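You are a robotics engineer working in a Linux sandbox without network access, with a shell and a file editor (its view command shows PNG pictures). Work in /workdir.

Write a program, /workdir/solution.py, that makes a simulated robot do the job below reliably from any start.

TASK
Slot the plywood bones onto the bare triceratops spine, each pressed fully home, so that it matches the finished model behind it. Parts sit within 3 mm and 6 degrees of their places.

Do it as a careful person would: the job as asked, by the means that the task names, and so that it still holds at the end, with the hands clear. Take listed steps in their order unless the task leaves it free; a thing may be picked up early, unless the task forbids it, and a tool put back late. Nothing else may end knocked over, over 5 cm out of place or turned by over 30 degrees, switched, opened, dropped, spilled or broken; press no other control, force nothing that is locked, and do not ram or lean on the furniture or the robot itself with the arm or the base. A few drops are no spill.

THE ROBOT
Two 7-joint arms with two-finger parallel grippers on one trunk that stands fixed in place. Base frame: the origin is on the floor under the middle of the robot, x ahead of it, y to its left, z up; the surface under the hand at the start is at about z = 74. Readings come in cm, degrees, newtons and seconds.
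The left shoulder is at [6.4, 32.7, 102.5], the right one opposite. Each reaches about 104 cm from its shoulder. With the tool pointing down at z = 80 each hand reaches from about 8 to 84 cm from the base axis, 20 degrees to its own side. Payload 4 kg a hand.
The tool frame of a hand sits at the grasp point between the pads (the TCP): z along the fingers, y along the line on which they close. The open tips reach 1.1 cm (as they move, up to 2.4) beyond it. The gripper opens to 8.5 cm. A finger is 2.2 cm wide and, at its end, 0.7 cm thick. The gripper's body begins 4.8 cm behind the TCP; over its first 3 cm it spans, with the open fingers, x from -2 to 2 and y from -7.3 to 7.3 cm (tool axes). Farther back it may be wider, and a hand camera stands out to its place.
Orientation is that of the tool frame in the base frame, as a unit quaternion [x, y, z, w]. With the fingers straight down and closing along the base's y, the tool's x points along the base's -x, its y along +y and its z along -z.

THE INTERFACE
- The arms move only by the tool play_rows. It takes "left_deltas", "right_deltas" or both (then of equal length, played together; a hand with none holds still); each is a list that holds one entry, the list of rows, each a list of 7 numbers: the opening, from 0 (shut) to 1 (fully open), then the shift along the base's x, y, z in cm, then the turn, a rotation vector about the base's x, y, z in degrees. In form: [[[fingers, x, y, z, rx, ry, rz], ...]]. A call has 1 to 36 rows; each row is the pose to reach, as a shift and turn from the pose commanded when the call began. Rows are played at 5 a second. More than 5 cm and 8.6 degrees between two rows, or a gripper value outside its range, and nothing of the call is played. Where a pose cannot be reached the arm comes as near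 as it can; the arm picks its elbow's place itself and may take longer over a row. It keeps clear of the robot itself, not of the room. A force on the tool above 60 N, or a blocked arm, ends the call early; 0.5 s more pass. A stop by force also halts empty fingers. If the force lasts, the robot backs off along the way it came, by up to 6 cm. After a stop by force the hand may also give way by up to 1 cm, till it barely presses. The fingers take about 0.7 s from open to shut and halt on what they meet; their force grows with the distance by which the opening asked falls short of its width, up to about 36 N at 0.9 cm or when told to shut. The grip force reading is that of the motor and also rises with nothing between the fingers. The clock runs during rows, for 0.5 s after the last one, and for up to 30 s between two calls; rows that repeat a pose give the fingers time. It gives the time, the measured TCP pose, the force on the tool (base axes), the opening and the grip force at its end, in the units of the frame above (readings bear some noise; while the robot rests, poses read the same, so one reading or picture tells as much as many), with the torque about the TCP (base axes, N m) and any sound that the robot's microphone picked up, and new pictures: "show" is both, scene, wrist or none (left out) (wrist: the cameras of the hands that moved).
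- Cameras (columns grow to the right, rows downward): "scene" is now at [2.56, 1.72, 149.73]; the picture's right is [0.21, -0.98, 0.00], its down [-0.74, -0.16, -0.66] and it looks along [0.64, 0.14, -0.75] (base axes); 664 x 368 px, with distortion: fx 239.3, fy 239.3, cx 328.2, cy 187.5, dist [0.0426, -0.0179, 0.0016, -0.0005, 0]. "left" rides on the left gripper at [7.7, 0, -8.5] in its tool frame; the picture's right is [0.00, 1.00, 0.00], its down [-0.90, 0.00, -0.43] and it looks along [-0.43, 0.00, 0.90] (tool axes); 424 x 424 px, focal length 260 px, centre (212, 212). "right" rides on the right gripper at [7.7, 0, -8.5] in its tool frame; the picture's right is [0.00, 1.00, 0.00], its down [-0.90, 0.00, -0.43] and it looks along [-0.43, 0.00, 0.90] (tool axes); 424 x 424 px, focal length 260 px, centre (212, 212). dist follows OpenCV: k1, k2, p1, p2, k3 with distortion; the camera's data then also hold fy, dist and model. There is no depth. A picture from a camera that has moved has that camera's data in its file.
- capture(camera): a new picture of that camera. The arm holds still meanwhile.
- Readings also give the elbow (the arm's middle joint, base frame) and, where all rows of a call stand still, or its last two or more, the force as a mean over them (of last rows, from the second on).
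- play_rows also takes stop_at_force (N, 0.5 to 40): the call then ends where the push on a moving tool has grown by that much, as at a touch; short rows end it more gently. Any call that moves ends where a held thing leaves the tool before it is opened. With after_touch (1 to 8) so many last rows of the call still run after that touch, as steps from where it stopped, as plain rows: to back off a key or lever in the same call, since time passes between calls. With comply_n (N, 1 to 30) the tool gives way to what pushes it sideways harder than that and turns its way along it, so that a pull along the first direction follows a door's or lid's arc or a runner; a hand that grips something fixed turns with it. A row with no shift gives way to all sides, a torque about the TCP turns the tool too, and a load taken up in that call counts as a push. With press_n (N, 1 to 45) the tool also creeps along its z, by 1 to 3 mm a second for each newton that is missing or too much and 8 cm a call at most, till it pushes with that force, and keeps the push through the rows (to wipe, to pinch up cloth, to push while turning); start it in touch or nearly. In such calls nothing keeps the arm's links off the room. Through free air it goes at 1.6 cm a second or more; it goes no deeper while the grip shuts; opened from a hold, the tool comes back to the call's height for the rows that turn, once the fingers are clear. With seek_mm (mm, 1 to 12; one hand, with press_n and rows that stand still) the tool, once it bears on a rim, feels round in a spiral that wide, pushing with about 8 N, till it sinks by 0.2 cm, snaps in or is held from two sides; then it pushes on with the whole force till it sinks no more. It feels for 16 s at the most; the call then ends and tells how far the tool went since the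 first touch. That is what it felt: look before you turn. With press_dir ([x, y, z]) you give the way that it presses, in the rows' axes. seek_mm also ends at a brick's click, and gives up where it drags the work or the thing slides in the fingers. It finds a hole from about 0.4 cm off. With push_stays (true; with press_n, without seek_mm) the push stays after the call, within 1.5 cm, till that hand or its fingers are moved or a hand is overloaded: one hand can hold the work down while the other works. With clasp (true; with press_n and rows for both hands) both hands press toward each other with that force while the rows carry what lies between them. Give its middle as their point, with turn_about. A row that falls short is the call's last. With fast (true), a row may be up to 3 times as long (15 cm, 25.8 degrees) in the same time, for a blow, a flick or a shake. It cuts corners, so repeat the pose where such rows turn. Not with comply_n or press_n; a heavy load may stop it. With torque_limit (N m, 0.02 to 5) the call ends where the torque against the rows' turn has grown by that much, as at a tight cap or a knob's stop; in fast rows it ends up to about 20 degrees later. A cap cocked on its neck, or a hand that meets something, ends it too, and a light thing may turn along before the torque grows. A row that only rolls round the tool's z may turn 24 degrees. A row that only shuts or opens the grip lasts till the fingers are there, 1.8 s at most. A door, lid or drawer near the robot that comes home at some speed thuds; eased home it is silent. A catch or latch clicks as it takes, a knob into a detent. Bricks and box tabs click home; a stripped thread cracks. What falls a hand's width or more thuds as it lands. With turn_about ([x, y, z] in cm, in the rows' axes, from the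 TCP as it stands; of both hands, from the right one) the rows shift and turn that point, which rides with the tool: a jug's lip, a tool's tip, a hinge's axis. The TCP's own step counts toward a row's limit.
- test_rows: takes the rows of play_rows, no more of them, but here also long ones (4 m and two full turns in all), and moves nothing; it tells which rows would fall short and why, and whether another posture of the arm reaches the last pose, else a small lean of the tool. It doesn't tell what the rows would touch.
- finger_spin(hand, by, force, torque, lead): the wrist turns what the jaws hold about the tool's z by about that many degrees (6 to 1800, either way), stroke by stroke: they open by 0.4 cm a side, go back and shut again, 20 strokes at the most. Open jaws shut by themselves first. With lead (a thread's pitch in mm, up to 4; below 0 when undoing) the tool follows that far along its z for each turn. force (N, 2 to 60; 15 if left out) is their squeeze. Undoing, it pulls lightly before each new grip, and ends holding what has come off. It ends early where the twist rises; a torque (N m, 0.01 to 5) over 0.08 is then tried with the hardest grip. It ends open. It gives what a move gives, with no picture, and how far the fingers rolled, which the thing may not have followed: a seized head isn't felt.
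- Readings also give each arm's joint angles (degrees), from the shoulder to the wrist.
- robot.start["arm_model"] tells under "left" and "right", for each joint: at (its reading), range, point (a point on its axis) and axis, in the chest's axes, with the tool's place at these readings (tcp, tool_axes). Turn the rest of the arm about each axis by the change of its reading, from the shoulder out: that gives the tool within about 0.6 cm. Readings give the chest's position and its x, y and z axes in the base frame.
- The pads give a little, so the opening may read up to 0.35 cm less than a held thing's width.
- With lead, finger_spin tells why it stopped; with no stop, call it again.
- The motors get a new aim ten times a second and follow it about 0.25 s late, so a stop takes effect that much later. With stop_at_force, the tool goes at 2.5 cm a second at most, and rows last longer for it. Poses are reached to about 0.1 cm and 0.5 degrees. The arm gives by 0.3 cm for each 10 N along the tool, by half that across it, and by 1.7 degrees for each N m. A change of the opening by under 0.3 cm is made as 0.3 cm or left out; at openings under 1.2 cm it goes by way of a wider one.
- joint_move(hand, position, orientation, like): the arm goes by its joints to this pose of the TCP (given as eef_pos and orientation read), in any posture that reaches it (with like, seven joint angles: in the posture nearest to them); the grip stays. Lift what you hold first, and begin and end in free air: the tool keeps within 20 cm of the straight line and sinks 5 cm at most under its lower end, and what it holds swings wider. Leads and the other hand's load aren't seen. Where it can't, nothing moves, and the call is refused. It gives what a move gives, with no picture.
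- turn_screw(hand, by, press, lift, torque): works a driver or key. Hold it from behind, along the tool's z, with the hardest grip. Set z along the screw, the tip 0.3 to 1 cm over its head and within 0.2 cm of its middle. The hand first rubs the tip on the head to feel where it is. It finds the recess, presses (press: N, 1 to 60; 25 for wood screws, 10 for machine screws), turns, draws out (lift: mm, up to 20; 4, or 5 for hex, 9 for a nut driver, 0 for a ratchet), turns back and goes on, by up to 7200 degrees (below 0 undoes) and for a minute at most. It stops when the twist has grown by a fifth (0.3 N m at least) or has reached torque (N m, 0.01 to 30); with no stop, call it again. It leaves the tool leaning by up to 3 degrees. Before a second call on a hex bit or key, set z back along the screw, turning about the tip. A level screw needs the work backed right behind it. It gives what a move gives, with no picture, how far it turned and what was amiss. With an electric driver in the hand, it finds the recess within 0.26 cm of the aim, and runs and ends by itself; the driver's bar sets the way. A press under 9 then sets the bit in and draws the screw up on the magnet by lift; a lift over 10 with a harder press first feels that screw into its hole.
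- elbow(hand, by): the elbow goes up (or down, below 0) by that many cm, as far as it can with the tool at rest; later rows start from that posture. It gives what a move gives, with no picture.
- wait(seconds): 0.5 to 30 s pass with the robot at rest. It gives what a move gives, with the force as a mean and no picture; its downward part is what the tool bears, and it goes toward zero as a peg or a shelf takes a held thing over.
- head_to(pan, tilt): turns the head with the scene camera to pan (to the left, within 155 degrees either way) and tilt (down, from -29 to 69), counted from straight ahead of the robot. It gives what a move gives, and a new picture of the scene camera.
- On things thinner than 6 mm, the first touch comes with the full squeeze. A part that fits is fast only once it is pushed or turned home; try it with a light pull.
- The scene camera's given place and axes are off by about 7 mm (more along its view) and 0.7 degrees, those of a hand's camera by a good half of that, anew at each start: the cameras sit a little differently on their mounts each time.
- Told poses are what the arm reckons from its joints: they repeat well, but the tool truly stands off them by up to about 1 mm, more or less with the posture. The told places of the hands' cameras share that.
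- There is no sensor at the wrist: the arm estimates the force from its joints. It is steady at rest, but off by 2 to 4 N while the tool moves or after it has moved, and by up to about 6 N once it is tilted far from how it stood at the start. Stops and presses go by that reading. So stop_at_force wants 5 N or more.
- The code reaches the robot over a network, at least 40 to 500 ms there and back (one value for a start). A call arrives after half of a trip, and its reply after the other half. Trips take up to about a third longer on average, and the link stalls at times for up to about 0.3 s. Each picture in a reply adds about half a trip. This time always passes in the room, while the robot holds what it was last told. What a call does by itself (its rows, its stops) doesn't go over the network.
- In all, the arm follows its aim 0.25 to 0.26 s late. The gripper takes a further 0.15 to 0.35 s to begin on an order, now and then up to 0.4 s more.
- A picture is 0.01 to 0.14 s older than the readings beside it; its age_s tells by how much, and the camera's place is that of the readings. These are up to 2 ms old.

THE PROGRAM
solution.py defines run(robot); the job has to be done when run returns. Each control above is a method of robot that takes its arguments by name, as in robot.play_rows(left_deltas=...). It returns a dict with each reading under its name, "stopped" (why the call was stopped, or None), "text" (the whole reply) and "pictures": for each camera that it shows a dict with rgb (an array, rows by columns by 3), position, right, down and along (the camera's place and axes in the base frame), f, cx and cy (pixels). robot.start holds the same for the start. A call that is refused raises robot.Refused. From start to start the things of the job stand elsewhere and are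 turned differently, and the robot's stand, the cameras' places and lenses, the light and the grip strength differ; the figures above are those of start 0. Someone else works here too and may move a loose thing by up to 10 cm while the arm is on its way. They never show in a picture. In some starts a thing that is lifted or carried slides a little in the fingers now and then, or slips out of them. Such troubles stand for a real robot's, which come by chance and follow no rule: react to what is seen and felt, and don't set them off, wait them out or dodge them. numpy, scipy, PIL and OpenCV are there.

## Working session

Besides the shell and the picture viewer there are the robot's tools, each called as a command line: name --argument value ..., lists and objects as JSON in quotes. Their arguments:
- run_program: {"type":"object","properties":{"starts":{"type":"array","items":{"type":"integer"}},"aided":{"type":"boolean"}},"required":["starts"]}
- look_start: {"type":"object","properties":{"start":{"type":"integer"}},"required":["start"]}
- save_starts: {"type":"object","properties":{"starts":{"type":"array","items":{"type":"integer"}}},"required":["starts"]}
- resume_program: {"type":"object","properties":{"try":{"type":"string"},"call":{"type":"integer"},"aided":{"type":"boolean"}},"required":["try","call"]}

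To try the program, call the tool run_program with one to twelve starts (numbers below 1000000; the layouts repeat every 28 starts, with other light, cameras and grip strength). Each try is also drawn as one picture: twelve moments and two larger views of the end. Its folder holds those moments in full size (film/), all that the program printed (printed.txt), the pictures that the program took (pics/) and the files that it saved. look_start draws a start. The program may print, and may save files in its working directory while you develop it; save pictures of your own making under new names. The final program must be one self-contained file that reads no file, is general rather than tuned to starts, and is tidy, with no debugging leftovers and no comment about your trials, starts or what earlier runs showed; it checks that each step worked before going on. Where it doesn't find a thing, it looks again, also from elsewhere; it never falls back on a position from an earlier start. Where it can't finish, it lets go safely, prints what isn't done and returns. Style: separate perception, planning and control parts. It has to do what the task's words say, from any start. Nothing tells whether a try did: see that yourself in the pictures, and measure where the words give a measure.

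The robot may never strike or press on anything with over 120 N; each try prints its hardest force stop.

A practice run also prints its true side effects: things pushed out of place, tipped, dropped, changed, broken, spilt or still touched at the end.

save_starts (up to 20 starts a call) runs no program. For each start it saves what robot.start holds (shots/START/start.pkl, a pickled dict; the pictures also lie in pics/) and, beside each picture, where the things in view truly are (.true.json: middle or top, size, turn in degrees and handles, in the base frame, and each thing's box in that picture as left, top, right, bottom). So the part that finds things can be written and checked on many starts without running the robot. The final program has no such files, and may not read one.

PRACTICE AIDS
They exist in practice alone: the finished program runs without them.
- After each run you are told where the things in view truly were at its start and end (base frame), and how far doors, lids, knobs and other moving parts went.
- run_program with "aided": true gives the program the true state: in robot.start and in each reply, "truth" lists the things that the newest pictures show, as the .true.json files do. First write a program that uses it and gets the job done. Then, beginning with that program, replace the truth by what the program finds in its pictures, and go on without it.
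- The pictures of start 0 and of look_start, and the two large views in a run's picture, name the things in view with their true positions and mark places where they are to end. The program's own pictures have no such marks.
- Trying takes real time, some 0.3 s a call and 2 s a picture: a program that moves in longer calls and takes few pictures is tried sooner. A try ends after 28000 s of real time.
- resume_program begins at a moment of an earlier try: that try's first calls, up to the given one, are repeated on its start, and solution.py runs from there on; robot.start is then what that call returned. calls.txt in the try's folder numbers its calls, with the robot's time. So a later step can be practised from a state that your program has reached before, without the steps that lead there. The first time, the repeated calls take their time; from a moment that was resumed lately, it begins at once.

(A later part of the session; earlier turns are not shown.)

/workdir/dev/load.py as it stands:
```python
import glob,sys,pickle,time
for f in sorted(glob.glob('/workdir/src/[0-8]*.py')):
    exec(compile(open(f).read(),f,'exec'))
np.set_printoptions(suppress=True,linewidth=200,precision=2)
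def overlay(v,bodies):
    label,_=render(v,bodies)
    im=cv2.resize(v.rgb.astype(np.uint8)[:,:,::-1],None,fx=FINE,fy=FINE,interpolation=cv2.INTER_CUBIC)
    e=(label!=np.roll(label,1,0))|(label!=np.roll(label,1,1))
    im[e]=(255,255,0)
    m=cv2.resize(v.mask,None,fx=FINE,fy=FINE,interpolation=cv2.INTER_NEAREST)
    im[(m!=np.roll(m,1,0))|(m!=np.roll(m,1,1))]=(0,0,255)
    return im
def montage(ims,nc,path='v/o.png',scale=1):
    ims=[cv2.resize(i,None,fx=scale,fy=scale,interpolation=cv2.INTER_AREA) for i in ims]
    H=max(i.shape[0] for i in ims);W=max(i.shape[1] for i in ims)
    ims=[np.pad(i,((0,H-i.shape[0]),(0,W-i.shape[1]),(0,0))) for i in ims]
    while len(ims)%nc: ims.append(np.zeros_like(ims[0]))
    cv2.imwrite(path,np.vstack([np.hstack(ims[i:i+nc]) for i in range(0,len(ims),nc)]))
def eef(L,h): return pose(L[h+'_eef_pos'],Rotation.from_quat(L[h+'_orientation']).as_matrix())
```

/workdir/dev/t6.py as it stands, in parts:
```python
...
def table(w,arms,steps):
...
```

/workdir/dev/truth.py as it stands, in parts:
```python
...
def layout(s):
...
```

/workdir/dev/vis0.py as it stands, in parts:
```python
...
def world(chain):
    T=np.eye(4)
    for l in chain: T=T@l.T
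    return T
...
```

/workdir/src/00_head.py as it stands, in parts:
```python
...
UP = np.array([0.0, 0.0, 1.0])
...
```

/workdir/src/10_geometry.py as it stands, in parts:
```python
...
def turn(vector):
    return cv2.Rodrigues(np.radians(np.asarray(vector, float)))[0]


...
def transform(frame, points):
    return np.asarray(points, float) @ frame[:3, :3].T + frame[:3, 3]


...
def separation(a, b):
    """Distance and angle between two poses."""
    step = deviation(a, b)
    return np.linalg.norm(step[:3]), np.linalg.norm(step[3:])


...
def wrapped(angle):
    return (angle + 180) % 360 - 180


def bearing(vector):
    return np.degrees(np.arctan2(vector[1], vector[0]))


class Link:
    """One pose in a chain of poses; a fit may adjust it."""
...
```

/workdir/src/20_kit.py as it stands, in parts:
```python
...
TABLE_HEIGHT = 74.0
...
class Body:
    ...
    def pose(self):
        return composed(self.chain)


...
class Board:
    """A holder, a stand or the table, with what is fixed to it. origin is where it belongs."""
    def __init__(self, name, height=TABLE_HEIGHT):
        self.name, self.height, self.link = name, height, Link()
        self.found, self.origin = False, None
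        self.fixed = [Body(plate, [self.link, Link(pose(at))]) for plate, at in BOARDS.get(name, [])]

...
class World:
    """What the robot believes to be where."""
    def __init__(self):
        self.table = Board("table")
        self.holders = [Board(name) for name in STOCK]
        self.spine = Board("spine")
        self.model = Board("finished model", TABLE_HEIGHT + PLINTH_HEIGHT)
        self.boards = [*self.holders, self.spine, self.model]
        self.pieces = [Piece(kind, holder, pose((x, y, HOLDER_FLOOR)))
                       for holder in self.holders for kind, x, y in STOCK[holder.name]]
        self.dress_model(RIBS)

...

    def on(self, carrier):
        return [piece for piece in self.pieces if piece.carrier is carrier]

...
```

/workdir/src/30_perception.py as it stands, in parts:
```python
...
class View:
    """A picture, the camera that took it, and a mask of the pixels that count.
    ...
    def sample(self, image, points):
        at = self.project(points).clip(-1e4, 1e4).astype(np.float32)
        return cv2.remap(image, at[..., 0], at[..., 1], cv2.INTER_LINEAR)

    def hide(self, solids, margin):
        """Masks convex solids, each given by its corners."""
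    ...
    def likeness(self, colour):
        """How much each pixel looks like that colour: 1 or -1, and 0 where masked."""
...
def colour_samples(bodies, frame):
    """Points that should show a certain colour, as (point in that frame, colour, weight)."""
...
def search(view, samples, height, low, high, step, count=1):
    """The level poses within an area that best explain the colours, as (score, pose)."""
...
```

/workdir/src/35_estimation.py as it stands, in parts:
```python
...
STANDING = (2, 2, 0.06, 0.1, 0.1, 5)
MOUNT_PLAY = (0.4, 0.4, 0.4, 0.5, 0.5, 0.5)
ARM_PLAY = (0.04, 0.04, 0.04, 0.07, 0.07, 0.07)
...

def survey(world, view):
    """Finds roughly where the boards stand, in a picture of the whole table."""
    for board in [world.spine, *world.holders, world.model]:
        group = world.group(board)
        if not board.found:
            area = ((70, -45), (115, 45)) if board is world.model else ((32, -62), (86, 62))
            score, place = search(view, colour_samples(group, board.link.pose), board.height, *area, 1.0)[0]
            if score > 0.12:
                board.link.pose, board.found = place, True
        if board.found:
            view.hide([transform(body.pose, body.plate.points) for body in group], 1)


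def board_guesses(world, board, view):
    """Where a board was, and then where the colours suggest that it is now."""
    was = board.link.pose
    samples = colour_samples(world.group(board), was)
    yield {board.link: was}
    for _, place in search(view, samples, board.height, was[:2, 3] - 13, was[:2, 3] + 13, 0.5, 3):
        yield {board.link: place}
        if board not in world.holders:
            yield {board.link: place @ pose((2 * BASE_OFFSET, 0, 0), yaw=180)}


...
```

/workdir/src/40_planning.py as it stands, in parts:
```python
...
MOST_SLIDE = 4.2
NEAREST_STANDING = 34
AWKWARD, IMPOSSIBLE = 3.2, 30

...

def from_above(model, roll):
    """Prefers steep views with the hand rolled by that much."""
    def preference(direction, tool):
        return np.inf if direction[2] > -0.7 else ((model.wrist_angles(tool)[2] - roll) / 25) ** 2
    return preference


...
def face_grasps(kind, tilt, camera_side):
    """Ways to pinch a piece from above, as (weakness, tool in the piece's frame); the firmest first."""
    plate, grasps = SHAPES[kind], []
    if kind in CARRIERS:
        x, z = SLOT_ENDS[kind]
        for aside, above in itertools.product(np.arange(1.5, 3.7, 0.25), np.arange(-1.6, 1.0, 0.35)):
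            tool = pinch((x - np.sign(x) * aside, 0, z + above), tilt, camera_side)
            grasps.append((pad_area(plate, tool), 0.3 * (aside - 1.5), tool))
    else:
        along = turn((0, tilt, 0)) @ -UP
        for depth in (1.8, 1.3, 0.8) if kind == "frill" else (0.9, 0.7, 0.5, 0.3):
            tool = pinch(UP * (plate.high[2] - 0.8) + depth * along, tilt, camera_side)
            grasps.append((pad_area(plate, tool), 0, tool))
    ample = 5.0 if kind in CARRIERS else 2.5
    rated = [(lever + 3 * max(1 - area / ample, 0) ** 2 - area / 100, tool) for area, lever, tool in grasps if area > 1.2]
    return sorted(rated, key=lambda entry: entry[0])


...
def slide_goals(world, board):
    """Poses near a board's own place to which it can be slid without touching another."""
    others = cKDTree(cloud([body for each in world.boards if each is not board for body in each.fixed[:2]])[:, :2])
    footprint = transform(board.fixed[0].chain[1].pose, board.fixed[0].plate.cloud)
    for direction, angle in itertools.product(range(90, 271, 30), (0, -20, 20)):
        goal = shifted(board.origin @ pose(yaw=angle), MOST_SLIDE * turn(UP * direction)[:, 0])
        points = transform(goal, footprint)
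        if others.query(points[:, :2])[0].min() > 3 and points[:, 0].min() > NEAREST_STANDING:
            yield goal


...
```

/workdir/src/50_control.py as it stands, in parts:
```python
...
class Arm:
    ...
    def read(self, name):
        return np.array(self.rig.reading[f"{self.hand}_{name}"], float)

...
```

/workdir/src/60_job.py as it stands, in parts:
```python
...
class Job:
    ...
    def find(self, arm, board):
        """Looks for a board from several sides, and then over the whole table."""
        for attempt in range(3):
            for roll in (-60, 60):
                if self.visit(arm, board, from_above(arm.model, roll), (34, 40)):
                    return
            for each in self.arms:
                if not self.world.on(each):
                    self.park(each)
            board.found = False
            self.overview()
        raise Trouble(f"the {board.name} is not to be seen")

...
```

```bash
cd /workdir; for s in 14 19 24; do echo == $s; grep -E "grip \[|took|tilt|STOP|TROUBLE|fit \[[0-9. ]{6,}\]|heard|plan_slide|rib_ev|'sml'|mount \[" runs/009_start$s/printed.txt | cut -c1-170 | sed 's/^ *//' ; done; ls -la --time-style=full-iso runs/009_*/log.pkl runs/009_*/solution.py; head -20 runs/009_start0/printed.txt
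```

```text
== 14
#3 head_to {'pan': 0, 'tilt': 50}
fit [0.25 0.7 ] slack [-0.02  0.15 -0.35 -0.08  0.28  0.14]
mount [ 0.02  0.05 -0.41 -0.01  0.25  0.11]
fit [0.12 0.63] slack [-0.01  0.02 -0.1   0.05  0.03  0.04]
mount [-0.14  0.03 -0.06  0.29 -0.09 -0.08]
> rib_evidence  
{'sml': 515, 'slm': 636, 'msl': 557, 'mls': 755, 'lsm': 518, 'lms': 597}
> plan_slide   
> plan_slide   
> plan_slide   
took hip bone left
tilt 0 tool in piece [0.   0.   6.05] pad 2.4
grip [-0.02  0.02 -0.03 -0.05  0.31 -0.02] mounted
grip [-0.    0.02 -0.06 -0.06 -0.03 -0.02] mounted
#66 t226 l 2r [66.59  4.13 89.5 ] F [-4.4  2.5 21.7] gap 0.59 [26, 58, 1, 40, -1, 82, -29]  heard: snap
fit [0.46 0.06] slack [ 0.    0.04 -0.03 -0.02 -0.01 -0.01]
took shoulder bone left
tilt 15 tool in piece [ 0.45 -0.    6.19] pad 2.1
grip [ 0.01  0.02  0.03 -0.02 -0.19 -0.02] mounted [ 0.  -0.1  0.1]
grip [ 0.01  0.02  0.07 -0.02 -0.19 -0.03] mounted [-0.1 -0.1 -0. ]
#89 t276 l 2r [66.92 -7.09 89.09] F [-5.5  4.7 24.9] gap 0.59 [39, 58, 5, 43, 6, 67, -42]  heard: snap
took hind leg left
tilt 15 tool in piece [-1.49  0.    8.4 ] pad 6.1
grip [ 0.02 -0.02 -0.07  0.18 -0.03 -0.06] mounted [0.1 0.  0.1] [ 0.1 -0.   0.1]
grip [ 0.04 -0.02 -0.08  0.16 -0.29 -0.04] mounted [ 0.  -0.1  0. ] [0.1 0.  0. ]
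#112 t335 l 2r [69.96  6.75 85.24] F [-5.7  3.  18.1] gap 0.59 [9, 60, -19, 49, 2, 67, 68]  heard: snap
took hind leg right
tilt 0 tool in piece [-1.11  0.    8.48] pad 7.1
grip [ 0.07 -0.   -0.04 -0.02 -0.66  0.01] mounted [ 0.2 -0.  -0. ] [ 0.1 -0.  -0. ]
grip [ 0.07 -0.   -0.07 -0.04 -0.08  0.02] mounted [ 0. -0. -0.] [ 0.1  0.1 -0.1]
#136 t396 r 2r [63.1   5.83 85.34] F [-3.9 -3.9 25.6] gap 0.59 [31, 65, -15, 34, 14, 82, 54]  heard: snap
took foreleg right
tilt 5 tool in piece [ 1.02 -0.    8.  ] pad 4.4
grip [ 0.07  0.01 -0.07 -0.02  0.31  0.  ] mounted [-0.   0.1 -0. ] [ 0. -0.  0.]
grip [ 0.05  0.01 -0.11 -0.03  0.48 -0.  ] mounted [ 0.1  0.  -0. ] [ 0.1 -0.1  0. ]
#156 t440 r 2r [71.08 -8.75 84.87] F [-4.4 -4.7 15.4] gap 0.59 [14, 65, -18, 35, 11, 79, 71]  heard: snap
took foreleg right
tilt 0 tool in piece [1.06 0.   8.01] pad 4.1
#169 t473 r 19r [ 60.62 -17.56  99.54] F [-0.2 -3.1  1.2] gap 0.0 [6, 40, -20, 61, 13, 82, 70] STOP stopped in row 14 (right hand): the held thing left the tool; the 
TROUBLE the right arm did not get to its goal
TROUBLE the right arm did not get to its goal
== 19
#3 head_to {'pan': 0, 'tilt': 50}
mount [-0.22  0.01 -0.04  0.29  0.05  0.25]
fit [0.15 0.78] slack [ 0.01 -0.05  0.11 -0.08 -0.02 -0.02]
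mount [ 0.   -0.37  0.02  0.19 -0.01 -0.08]
> rib_evidence  
{'sml': 506, 'slm': 626, 'msl': 551, 'mls': 753, 'lsm': 517, 'lms': 599}
> plan_slide   
took hip bone left
tilt 10 tool in piece [0.27 0.   6.03] pad 2.5
grip [ 0.15 -0.03 -0.48  0.08 -0.32  0.07] mounted
grip [ 0.15 -0.04 -0.51  0.1  -0.57  0.09] mounted
#44 t132 l 2r [71.64  2.74 89.87] F [-3.7  4.6 21.1] gap 0.6 [21, 58, -8, 42, 5, 69, 12]  heard: snap
took shoulder bone left
tilt 10 tool in piece [ 0.3  -0.    6.23] pad 2.1
#56 t161 l 25r [66.95 27.82 96.49] F [-0.8  1.2  0.6] gap 0.0 [18, 44, 18, 57, -3, 78, -76] STOP stopped in row 5 (left hand): the held thing left the tool; the comma
TROUBLE the left arm did not get to its goal
TROUBLE the left arm did not get to its goal
== 24
#3 head_to {'pan': 0, 'tilt': 50}
fit [0.18 0.68] slack [-0.    0.35 -0.78 -0.19  0.17  0.06]
fit [0.36 0.36 0.85] slack [-0.09  0.25 -0.98  0.14  0.12 -0.01]
mount [-0.12 -0.11 -1.1   0.21  0.1   0.16]
mount [-0.2  -0.07 -1.21 -0.09 -0.25 -0.01]
> rib_evidence  
{'sml': 414, 'slm': 524, 'msl': 464, 'mls': 645, 'lsm': 446, 'lms': 510}
> plan_slide   
> plan_slide   
took hip bone left
tilt 0 tool in piece [0.   0.   6.05] pad 2.4
grip [-0.07 -0.02 -0.04  0.02  0.05 -0.03] mounted
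grip [-0.15 -0.02 -0.08  0.01  0.14 -0.05] mounted
#55 t156 l 2r [62.59 -5.39 89.61] F [-4.   1.9 21.9] gap 0.6 [28, 63, -27, 33, 24, 87, 85]  heard: snap
took shoulder bone left
tilt 0 tool in piece [0.   0.   6.05] pad 2.4
grip [-0.06 -0.01 -0.11  0.02  0.18 -0.01] mounted [-0.1  0.1  0.1]
grip [-0.1  -0.02 -0.07  0.05  0.21  0.01] mounted [-0.  -0.   0.1]
#75 t201 l 2r [53.69  1.38 89.17] F [-2.9 -0.3 13.5] gap 0.6 [18, 47, -30, 71, 23, 68, 78]  heard: snap
took hind leg right
tilt 0 tool in piece [-1.11  0.    8.48] pad 7.1
grip [-0.18  0.   -0.33  0.   -0.32  0.  ] mounted [-0.   0.   0.1] [-0.  0. -0.]
grip [-0.16  0.   -0.47 -0.02  0.97 -0.  ] mounted [-0.1 -0.1 -0.2] [-0.1 -0.1  0. ]
#95 t256 r 2r [62.27 -9.39 86.01] F [ 3.5 -2.4  9.1] gap 0.6 [30, 51, 17, 63, -15, 69, -50]  heard: snap
took hind leg right
tilt 0 tool in piece [-1.11  0.    8.48] pad 7.1
grip [-0.01  0.01  0.01 -0.02 -0.23 -0.02] mounted [-0.3 -0.1  0. ] [0. 0. 0.]
grip [ 0.14  0.03 -0.04 -0.04 -0.49 -0.03] mounted [-0.2  0.1  0.1] [-0.  0. -0.]
#116 t307 r 2r [66.44 -3.75 85.47] F [-4.4 -2.9 19.9] gap 0.6 [30, 60, 13, 43, -11, 77, -57]  heard: snap
took foreleg right
tilt 0 tool in piece [1.06 0.   8.01] pad 4.1
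grip [ 0.01  0.01 -0.   -0.04 -0.17 -0.02] mounted [-0. -0.  0.] [-0.1  0.   0.1]
grip [ 0.    0.01 -0.06 -0.05 -0.09 -0.02] mounted [-0.1 -0.  -0. ] [ 0.   0.2 -0. ]
#137 t358 r 2r [50.12 -0.19 85.07] F [-5.4 -3.9 25.3] gap 0.6 [42, 43, 9, 81, -7, 56, -69]  heard: snap
took foreleg right
tilt 0 tool in piece [1.06 0.   8.01] pad 4.1
grip [ 0.04  0.01  0.03 -0.03  0.13 -0.01] mounted [ 0.  0. -0.] [-0.  0. -0.]
grip [ 0.1   0.02  0.01 -0.05 -0.08 -0.02] mounted [-0. -0. -0.] [-0.1 -0.1  0.2]
#158 t413 r 2r [54.39  5.34 85.  ] F [-3.6 -3.2 16.5] gap 0.6 [41, 51, 7, 63, -6, 66, -72]  heard: snap
took middle rib left
tilt 0 tool in piece [0.   0.   7.65] pad 2.3
grip [ 0.03  0.01 -0.33 -0.03  0.41  0.01] mounted [-0.1 -0.   0.1] [-0.2 -0.   0.1]
grip [ 0.02  0.02 -0.37 -0.01 -0.23  0.02] mounted [-0.1  0.   0.1] [-0.1  0.   0.1]
#179 t466 l 2r [60.44 -3.59 89.98] F [ 0.5 -0.7 10.8] gap 0.6 [25, 58, -27, 44, 22, 82, 83]  heard: snap
fit [0.47 0.19] slack [-0.05  0.05 -0.04 -0.04 -0.02  0.02]
took long rib left
tilt 0 tool in piece [0.   0.   9.25] pad 2.5
grip [-0.02  0.01 -0.45 -0.01  0.33  0.05] mounted [-0.1 -0.   0.1] [-0.1 -0.1  0.1]
grip [-0.01  0.02 -0.45 -0.01 -0.28  0.07] mounted [-0.  -0.   0.1] [-0.1  0.   0.1]
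#201 t514 l 2r [58.17 -1.95 90.11] F [-4.7  2.6 25.6] gap 0.6 [23, 53, -28, 55, 23, 76, 81]  heard: snap
took short rib left
tilt 0 tool in piece [0.   0.   6.45] pad 2.0
grip [-0.01 -0.   -0.04  0.   -0.18 -0.01] mounted [-0.1 -0.   0.1] [-0.1  0.   0.1]
grip [-0.07  0.   -0.06 -0.    0.08 -0.01] mounted [-0.1  0.   0.1] [-0.  -0.   0.1]
#221 t560 l 2r [55.94 -0.25 89.64] F [-3.2  1.6 15.3] gap 0.6 [20, 50, -30, 63, 23, 72, 79]  heard: snap
took frill left
tilt 0 tool in piece [0.   0.   5.92] pad 4.8
#232 t584 l 19r [53.74 18.09 95.06] F [ 0.  -0.3 -1. ] gap 0.0 [7, 31, -16, 84, 9, 66, 33] STOP stopped in row 5 (left hand): the held thing left the tool; the comman
TROUBLE the left arm did not get to its goal
TROUBLE the left arm did not get to its goal
-rw-r--r-- 1 agent agent  5875265 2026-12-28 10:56:30.721082225 +0000 runs/009_start0/log.pkl
-rw-r--r-- 1 agent agent    82289 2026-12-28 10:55:44.518893998 +0000 runs/009_start0/solution.py
-rw-r--r-- 1 agent agent 26986073 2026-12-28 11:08:54.236008387 +0000 runs/009_start14/log.pkl
-rw-r--r-- 1 agent agent    82289 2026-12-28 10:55:44.582877584 +0000 runs/009_start14/solution.py
-rw-r--r-- 1 agent agent 11412085 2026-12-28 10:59:21.039980985 +0000 runs/009_start19/log.pkl
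-rw-r--r-- 1 agent agent    82289 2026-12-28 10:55:44.695845832 +0000 runs/009_start19/solution.py
-rw-r--r-- 1 agent agent 39087097 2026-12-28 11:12:10.712017780 +0000 runs/009_start24/log.pkl
-rw-r--r-- 1 agent agent    82289 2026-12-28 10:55:43.266798463 +0000 runs/009_start24/solution.py
> straighten  left
  #1 t8 l 0r [ 35.35  52.   104.97] F [-0.5 -0.6 -0.4] gap 8.51 [-30, 6, 3, 99, 0, 75, 0] 
> straighten  right
  #2 t16 r 0r [ 35.3  -52.04 104.99] F [-1.5  0.1 -0.9] gap 8.51 [-27, 6, 7, 99, -1, 75, 1] 
> overview 
  #3 head_to {'pan': 0, 'tilt': 50}
  > survey  
    bone holder [64. 35. 74.] -110.0
    leg holder [ 60. -16.  74.] -90.0
    spine [ 74.59 -61.59  74.  ] -45.0 ERR [  6.59 -71.99] 119.0
    finished model [105.24   3.52  83.  ] -115.0
> prepare  left
  > visit  left bone holder 
    #4 t21 l 10r [65.37 40.1  95.61] F [-1.5 -0.7 -0.3] gap 8.51 [-5, 43, 4, 59, -3, 78, -66] 
    #5 capture {'camera': 'left'}
    > locate  bone holder  
      fit [0.72] slack [-0.03 -0.23  0.57  0.22  0.16  0.08]
      bone holder [64.7  35.66 74.01] -110.5 ERR [0.2  0.46] -0.5
      = True cpu 0.6
  > visit  left bone holder 
```

```bash
cd /workdir && python3 - <<'E'
import cv2,numpy as np
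ims=[cv2.imread(f'runs/009_start{s}/film.png')[600:] for s in (14,19,24)]
cv2.imwrite('v/o.png',np.vstack(ims))
import pickle
for s in (0,):
    st,log=pickle.load(open(f'runs/009_start{s}/log.pkl','rb'))
    cv2.imwrite('v/o2.png',cv2.resize(log[2][2]['pictures']['scene']['rgb'][:,:,::-1],None,fx=2,fy=2))
E
```

```text
(no output)
```

View /workdir/v/o.png

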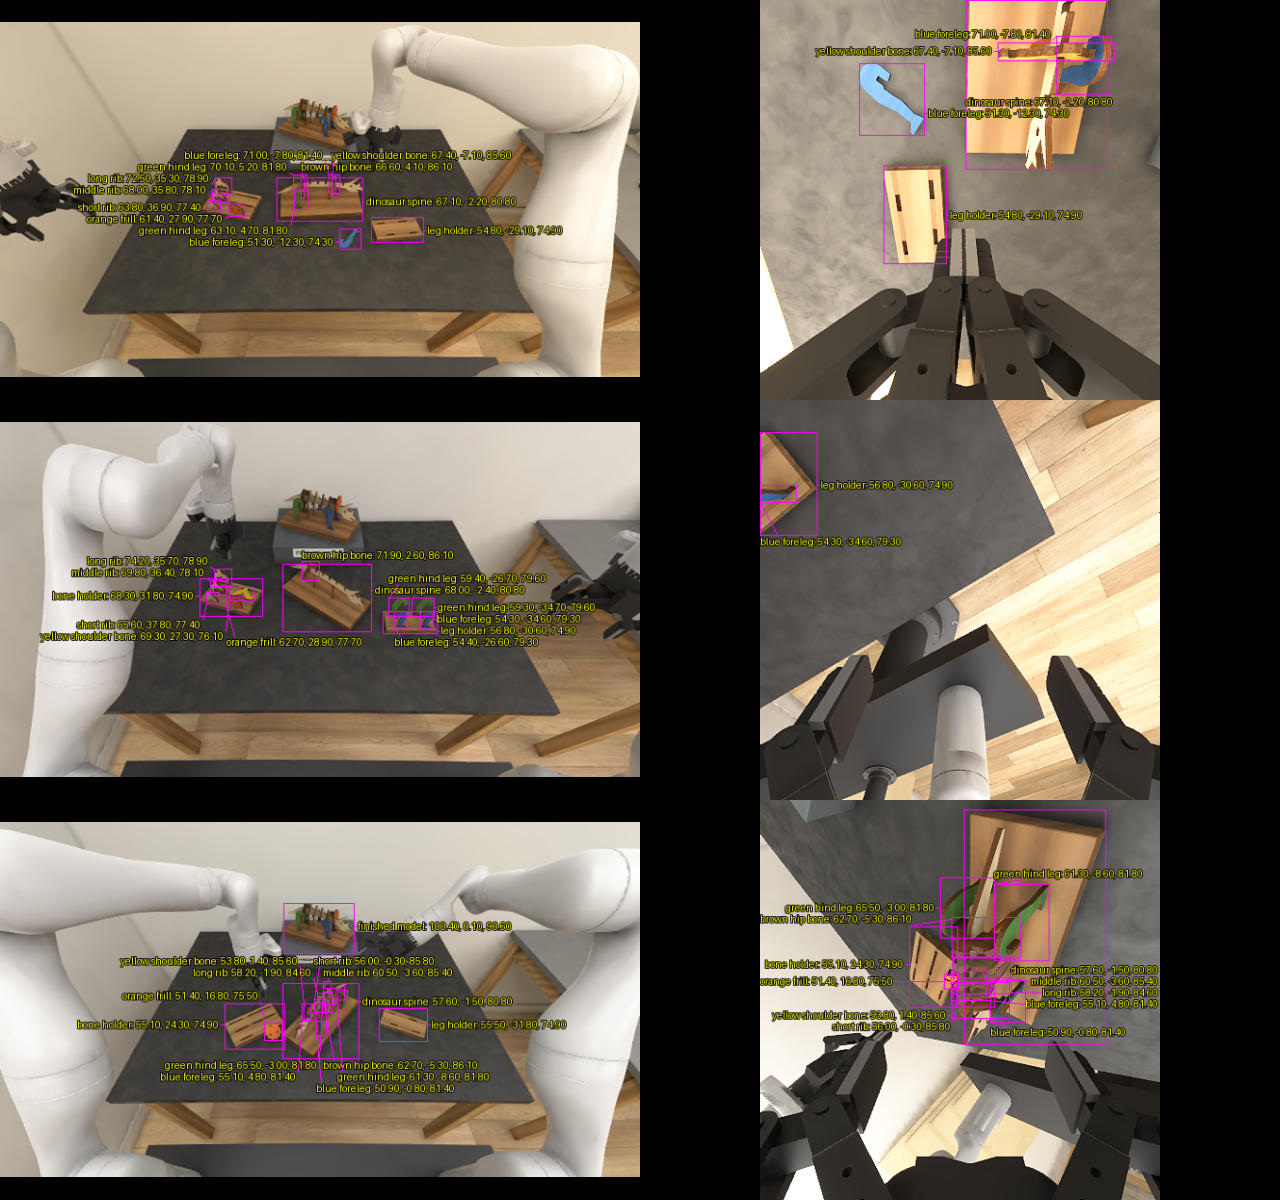

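View /workdir/v/o2.png

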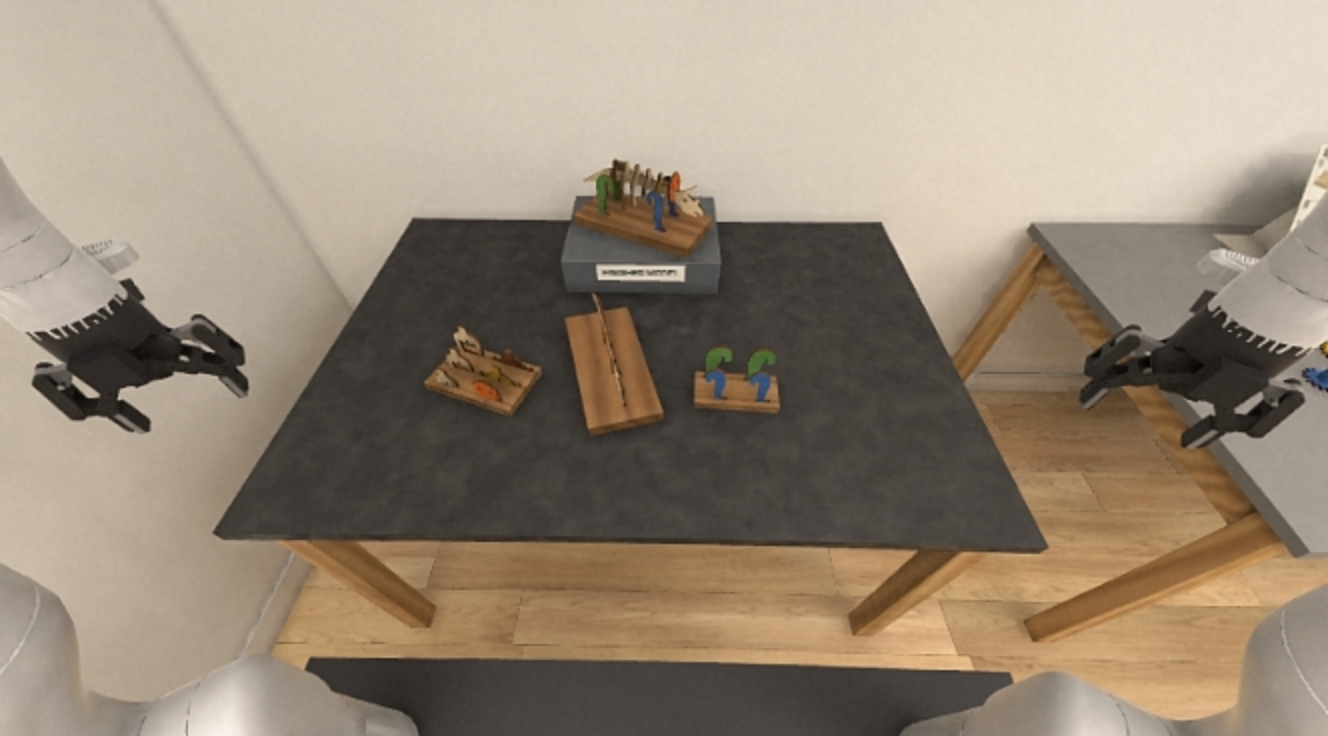

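```bash
cd /workdir && python3 - <<'E'
p='/workdir/src/35_estimation.py'; s=open(p).read()
a=s.index('def survey('); b=s.index('def board_guesses')
s=s[:a]+'''def table_outline(view):
    """The corners (x, y) of the table's top, from a picture of all of it."""
    xs, ys = np.arange(10.0, 135), np.arange(-95.0, 96)
    grid = np.stack(np.broadcast_arrays(xs[:, None], ys, TABLE_HEIGHT), -1)
    plain = (view.sample(view.likeness("grey"), grid) > 0) & (np.abs(view.sample(view.maps["light"], grid)) < 0.55)
    _, parts = cv2.connectedComponents(cv2.morphologyEx(plain.astype(np.uint8), cv2.MORPH_OPEN, np.ones((5, 5))))
    middle = parts[30:75, 60:130]
    rows, columns = np.nonzero(parts == np.bincount(middle[middle > 0], minlength=1).argmax())
    return cv2.convexHull(np.c_[xs[rows], ys[columns]].astype(np.float32))[:, 0]


def survey(world, view):
    """Finds roughly where the boards stand, in a picture of the whole table."""
    if world.table_top is None:
        world.table_top = table_outline(view)
    low, high = world.table_top.min(0), world.table_top.max(0)
    for board in [world.spine, *world.holders, world.model]:
        group = world.group(board)
        if not board.found:
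            area = ((high[0] - 40, low[1]), (high[0] + 5, high[1])) if board is world.model else (low, (88, high[1]))
            for score, place in search(view, colour_samples(group, board.link.pose), board.height, *area, 1.0, 10):
                fresh = all(separation(place, old)[0] > 6 for old in board.not_at)
                if score > 0.1 and fresh and (board is world.model or world.inside_table(place[:3, 3]) > 7):
                    board.link.pose, board.found = place, True
                    break
        if board.found:
            view.hide([transform(body.pose, body.plate.points) for body in group], 1)


'''+s[b:]
s=s.replace("MOUNT_PLAY = (0.4, 0.4, 0.4,","MOUNT_PLAY = (0.4, 0.4, 0.7,")
open(p,'w').write(s)
p='/workdir/src/20_kit.py'; s=open(p).read()
s=s.replace("self.found, self.origin = False, None","self.found, self.origin, self.not_at = False, None, []")
s=s.replace('''        self.table = Board("table")
''','''        self.table, self.table_top = Board("table"), None
''')
s=s.replace('''    def on(self, carrier):''','''    def inside_table(self, point):
        """How far a point lies within the edges of the table."""
        return cv2.pointPolygonTest(self.table_top, (float(point[0]), float(point[1])), True)

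    def on(self, carrier):''')
open(p,'w').write(s)
p='/workdir/src/40_planning.py'; s=open(p).read()
s=s.replace("points[:, 0].min() > NEAREST_STANDING:","min(map(world.inside_table, points[::5])) > 3:").replace("NEAREST_STANDING = 34\n","")
s=s.replace('''def from_above(model, roll):''','''def along(wanted):
    """Prefers views in about that direction."""
    def preference(direction, _):
        return np.inf if direction @ wanted < 0.9 else 40 * (1 - direction @ wanted)
    return preference


def from_above(model, roll):''').replace("along = turn((0, tilt, 0)) @ -UP","forward = turn((0, tilt, 0)) @ -UP").replace("depth * along","depth * forward")
open(p,'w').write(s)
p='/workdir/src/60_job.py'; s=open(p).read()
s=s.replace('''            board.found = False
''','''            board.found = False
            board.not_at.append(board.link.pose)
''')
open(p,'w').write(s)
E
sed -i 's/^    arms=\[\]/    w.table_top=np.array([(30,-52),(110,-52),(110,55),(30,55)],np.float32); arms=[]/' dev/t6.py
cat > dev/u2.py <<'E'
exec(open('dev/load.py').read())
from truth import layout
for s in range(28):
    st=pickle.load(open(f'shots/{s}/start.pkl','rb')); pic=st['pictures']['scene']
    for f in glob.glob(f'runs/*_start{s}/log.pkl'):
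        pic=[r for n,k,r in pickle.load(open(f,'rb'))[1] if n=='head_to'][0]['pictures']['scene']
    L=layout(s); v=View(pic,Link()); w=World(); survey(w,v)
    print(s,w.table_top.min(0),w.table_top.max(0),*[f"| {b.found} {np.linalg.norm(b.link.pose[:2,3]-L[n][0]):4.1f} {wrapped(bearing(b.link.pose[:,0])-L[n][1]):4.0f}" for b,n in zip(w.boards,('bones','legs','spine'))],w.model.link.pose[:2,3],round(bearing(w.model.link.pose[:,0])))
E
python3 dev/u2.py
```

```text
0 [ 31. -61.] [122.  70.] | True  0.5    0 | True  2.3    4 | True  0.6  179 [105.   3.] -115
1 [ 23. -65.] [114.  66.] | True  0.8   -3 | True 39.3  -26 | True  0.7    3 [97.  1.] -115
2 [ 26. -63.] [114.  65.] | True  2.8    0 | True  3.4    3 | True  1.1 -177 [97.  2.] -110
3 [ 18. -69.] [107.  60.] | True  0.5   -4 | True  1.8    1 | True  0.6   -1 [89. -5.] -110
4 [ 28. -82.] [132.  60.] | True  0.5    0 | True  0.5   -3 | True  1.4   -2 [100.  -5.] -110
5 [ 18. -55.] [106.  74.] | True  0.6   -1 | True  1.1    5 | True  0.5   -2 [89. 14.] 65
6 [ 18. -58.] [107.  69.] | True  0.5   -2 | True 29.6  -29 | True  0.9    0 [90.  5.] -115
7 [ 28. -66.] [119.  64.] | True  1.1    2 | True  1.8    1 | True  1.7    1 [102.  -2.] -115
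8 [ 18. -68.] [113.  65.] | True  0.8    0 | True  2.1   -4 | True  2.1   -1 [94. -1.] -115
9 [ 29. -58.] [120.  71.] | True  0.9    4 | True 22.3  -18 | True  1.2   -1 [101.   5.] -115
10 [ 28. -72.] [125.  65.] | True  1.1    3 | True 22.1    7 | True  1.3    0 [102.  -6.] -115
11 [ 23. -55.] [112.  75.] | True  1.3    1 | True  0.6    3 | True  0.5    4 [95. 10.] -110
12 [ 17. -57.] [106.  71.] | True  1.4    3 | True  2.2    3 | True  1.4    0 [89.  6.] -115
13 [ 29. -66.] [120.  65.] | True  1.1    0 | True  1.1    1 | True  2.2    3 [103.  -1.] -115
14 [ 27. -63.] [114.  65.] | True  2.0    0 | True  2.5    2 | True  1.6    1 [98.  0.] -115
15 [ 24. -69.] [113.  60.] | True  1.0   -2 | True  0.4    1 | True  1.5    1 [96. -6.] -110
16 [ 19. -72.] [114.  60.] | True  1.7    1 | True  1.3   -3 | True  2.1   -1 [93. -6.] -115
17 [ 18. -65.] [109.  66.] | True  0.7    5 | True  0.5    0 | True  0.5    1 [91.  1.] -110
18 [ 18. -80.] [111.  53.] | True  1.6    3 | True  1.3   -3 | True  1.6   -0 [ 91. -11.] -115
19 [ 28. -66.] [118.  64.] | True  0.4   -2 | True  1.8    1 | True  1.3   -2 [100.  -1.] -110
20 [ 21. -66.] [111.  64.] | True  1.6    1 | True  1.6    3 | True  1.4    2 [95. -2.] -115
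21 [ 23. -70.] [112.  59.] | True  0.9    0 | True  0.9   -6 | True  0.5   -4 [95. -5.] -110
22 [ 18. -55.] [107.  77.] | True  1.1    0 | True  1.1    4 | True  1.0    3 [90. 10.] -110
23 [ 26. -64.] [118.  66.] | True  0.8    1 | True  3.0    1 | True  1.2   -2 [99.  0.] -110
24 [ 27. -66.] [117.  64.] | True  1.7    2 | True  1.8   -6 | True  1.7 -178 [99. -1.] -110
25 [ 17. -68.] [106.  62.] | True  2.2    1 | True  1.4    0 | True  1.2 -179 [89. -4.] -110
26 [ 28. -64.] [117.  63.] | True  1.0    3 | True  2.5   -6 | True  0.5  178 [99. -1.] -115
27 [ 28. -61.] [122.  76.] | True  1.4    2 | True  0.8    3 | True  0.3    0 [100.   5.] -110
```

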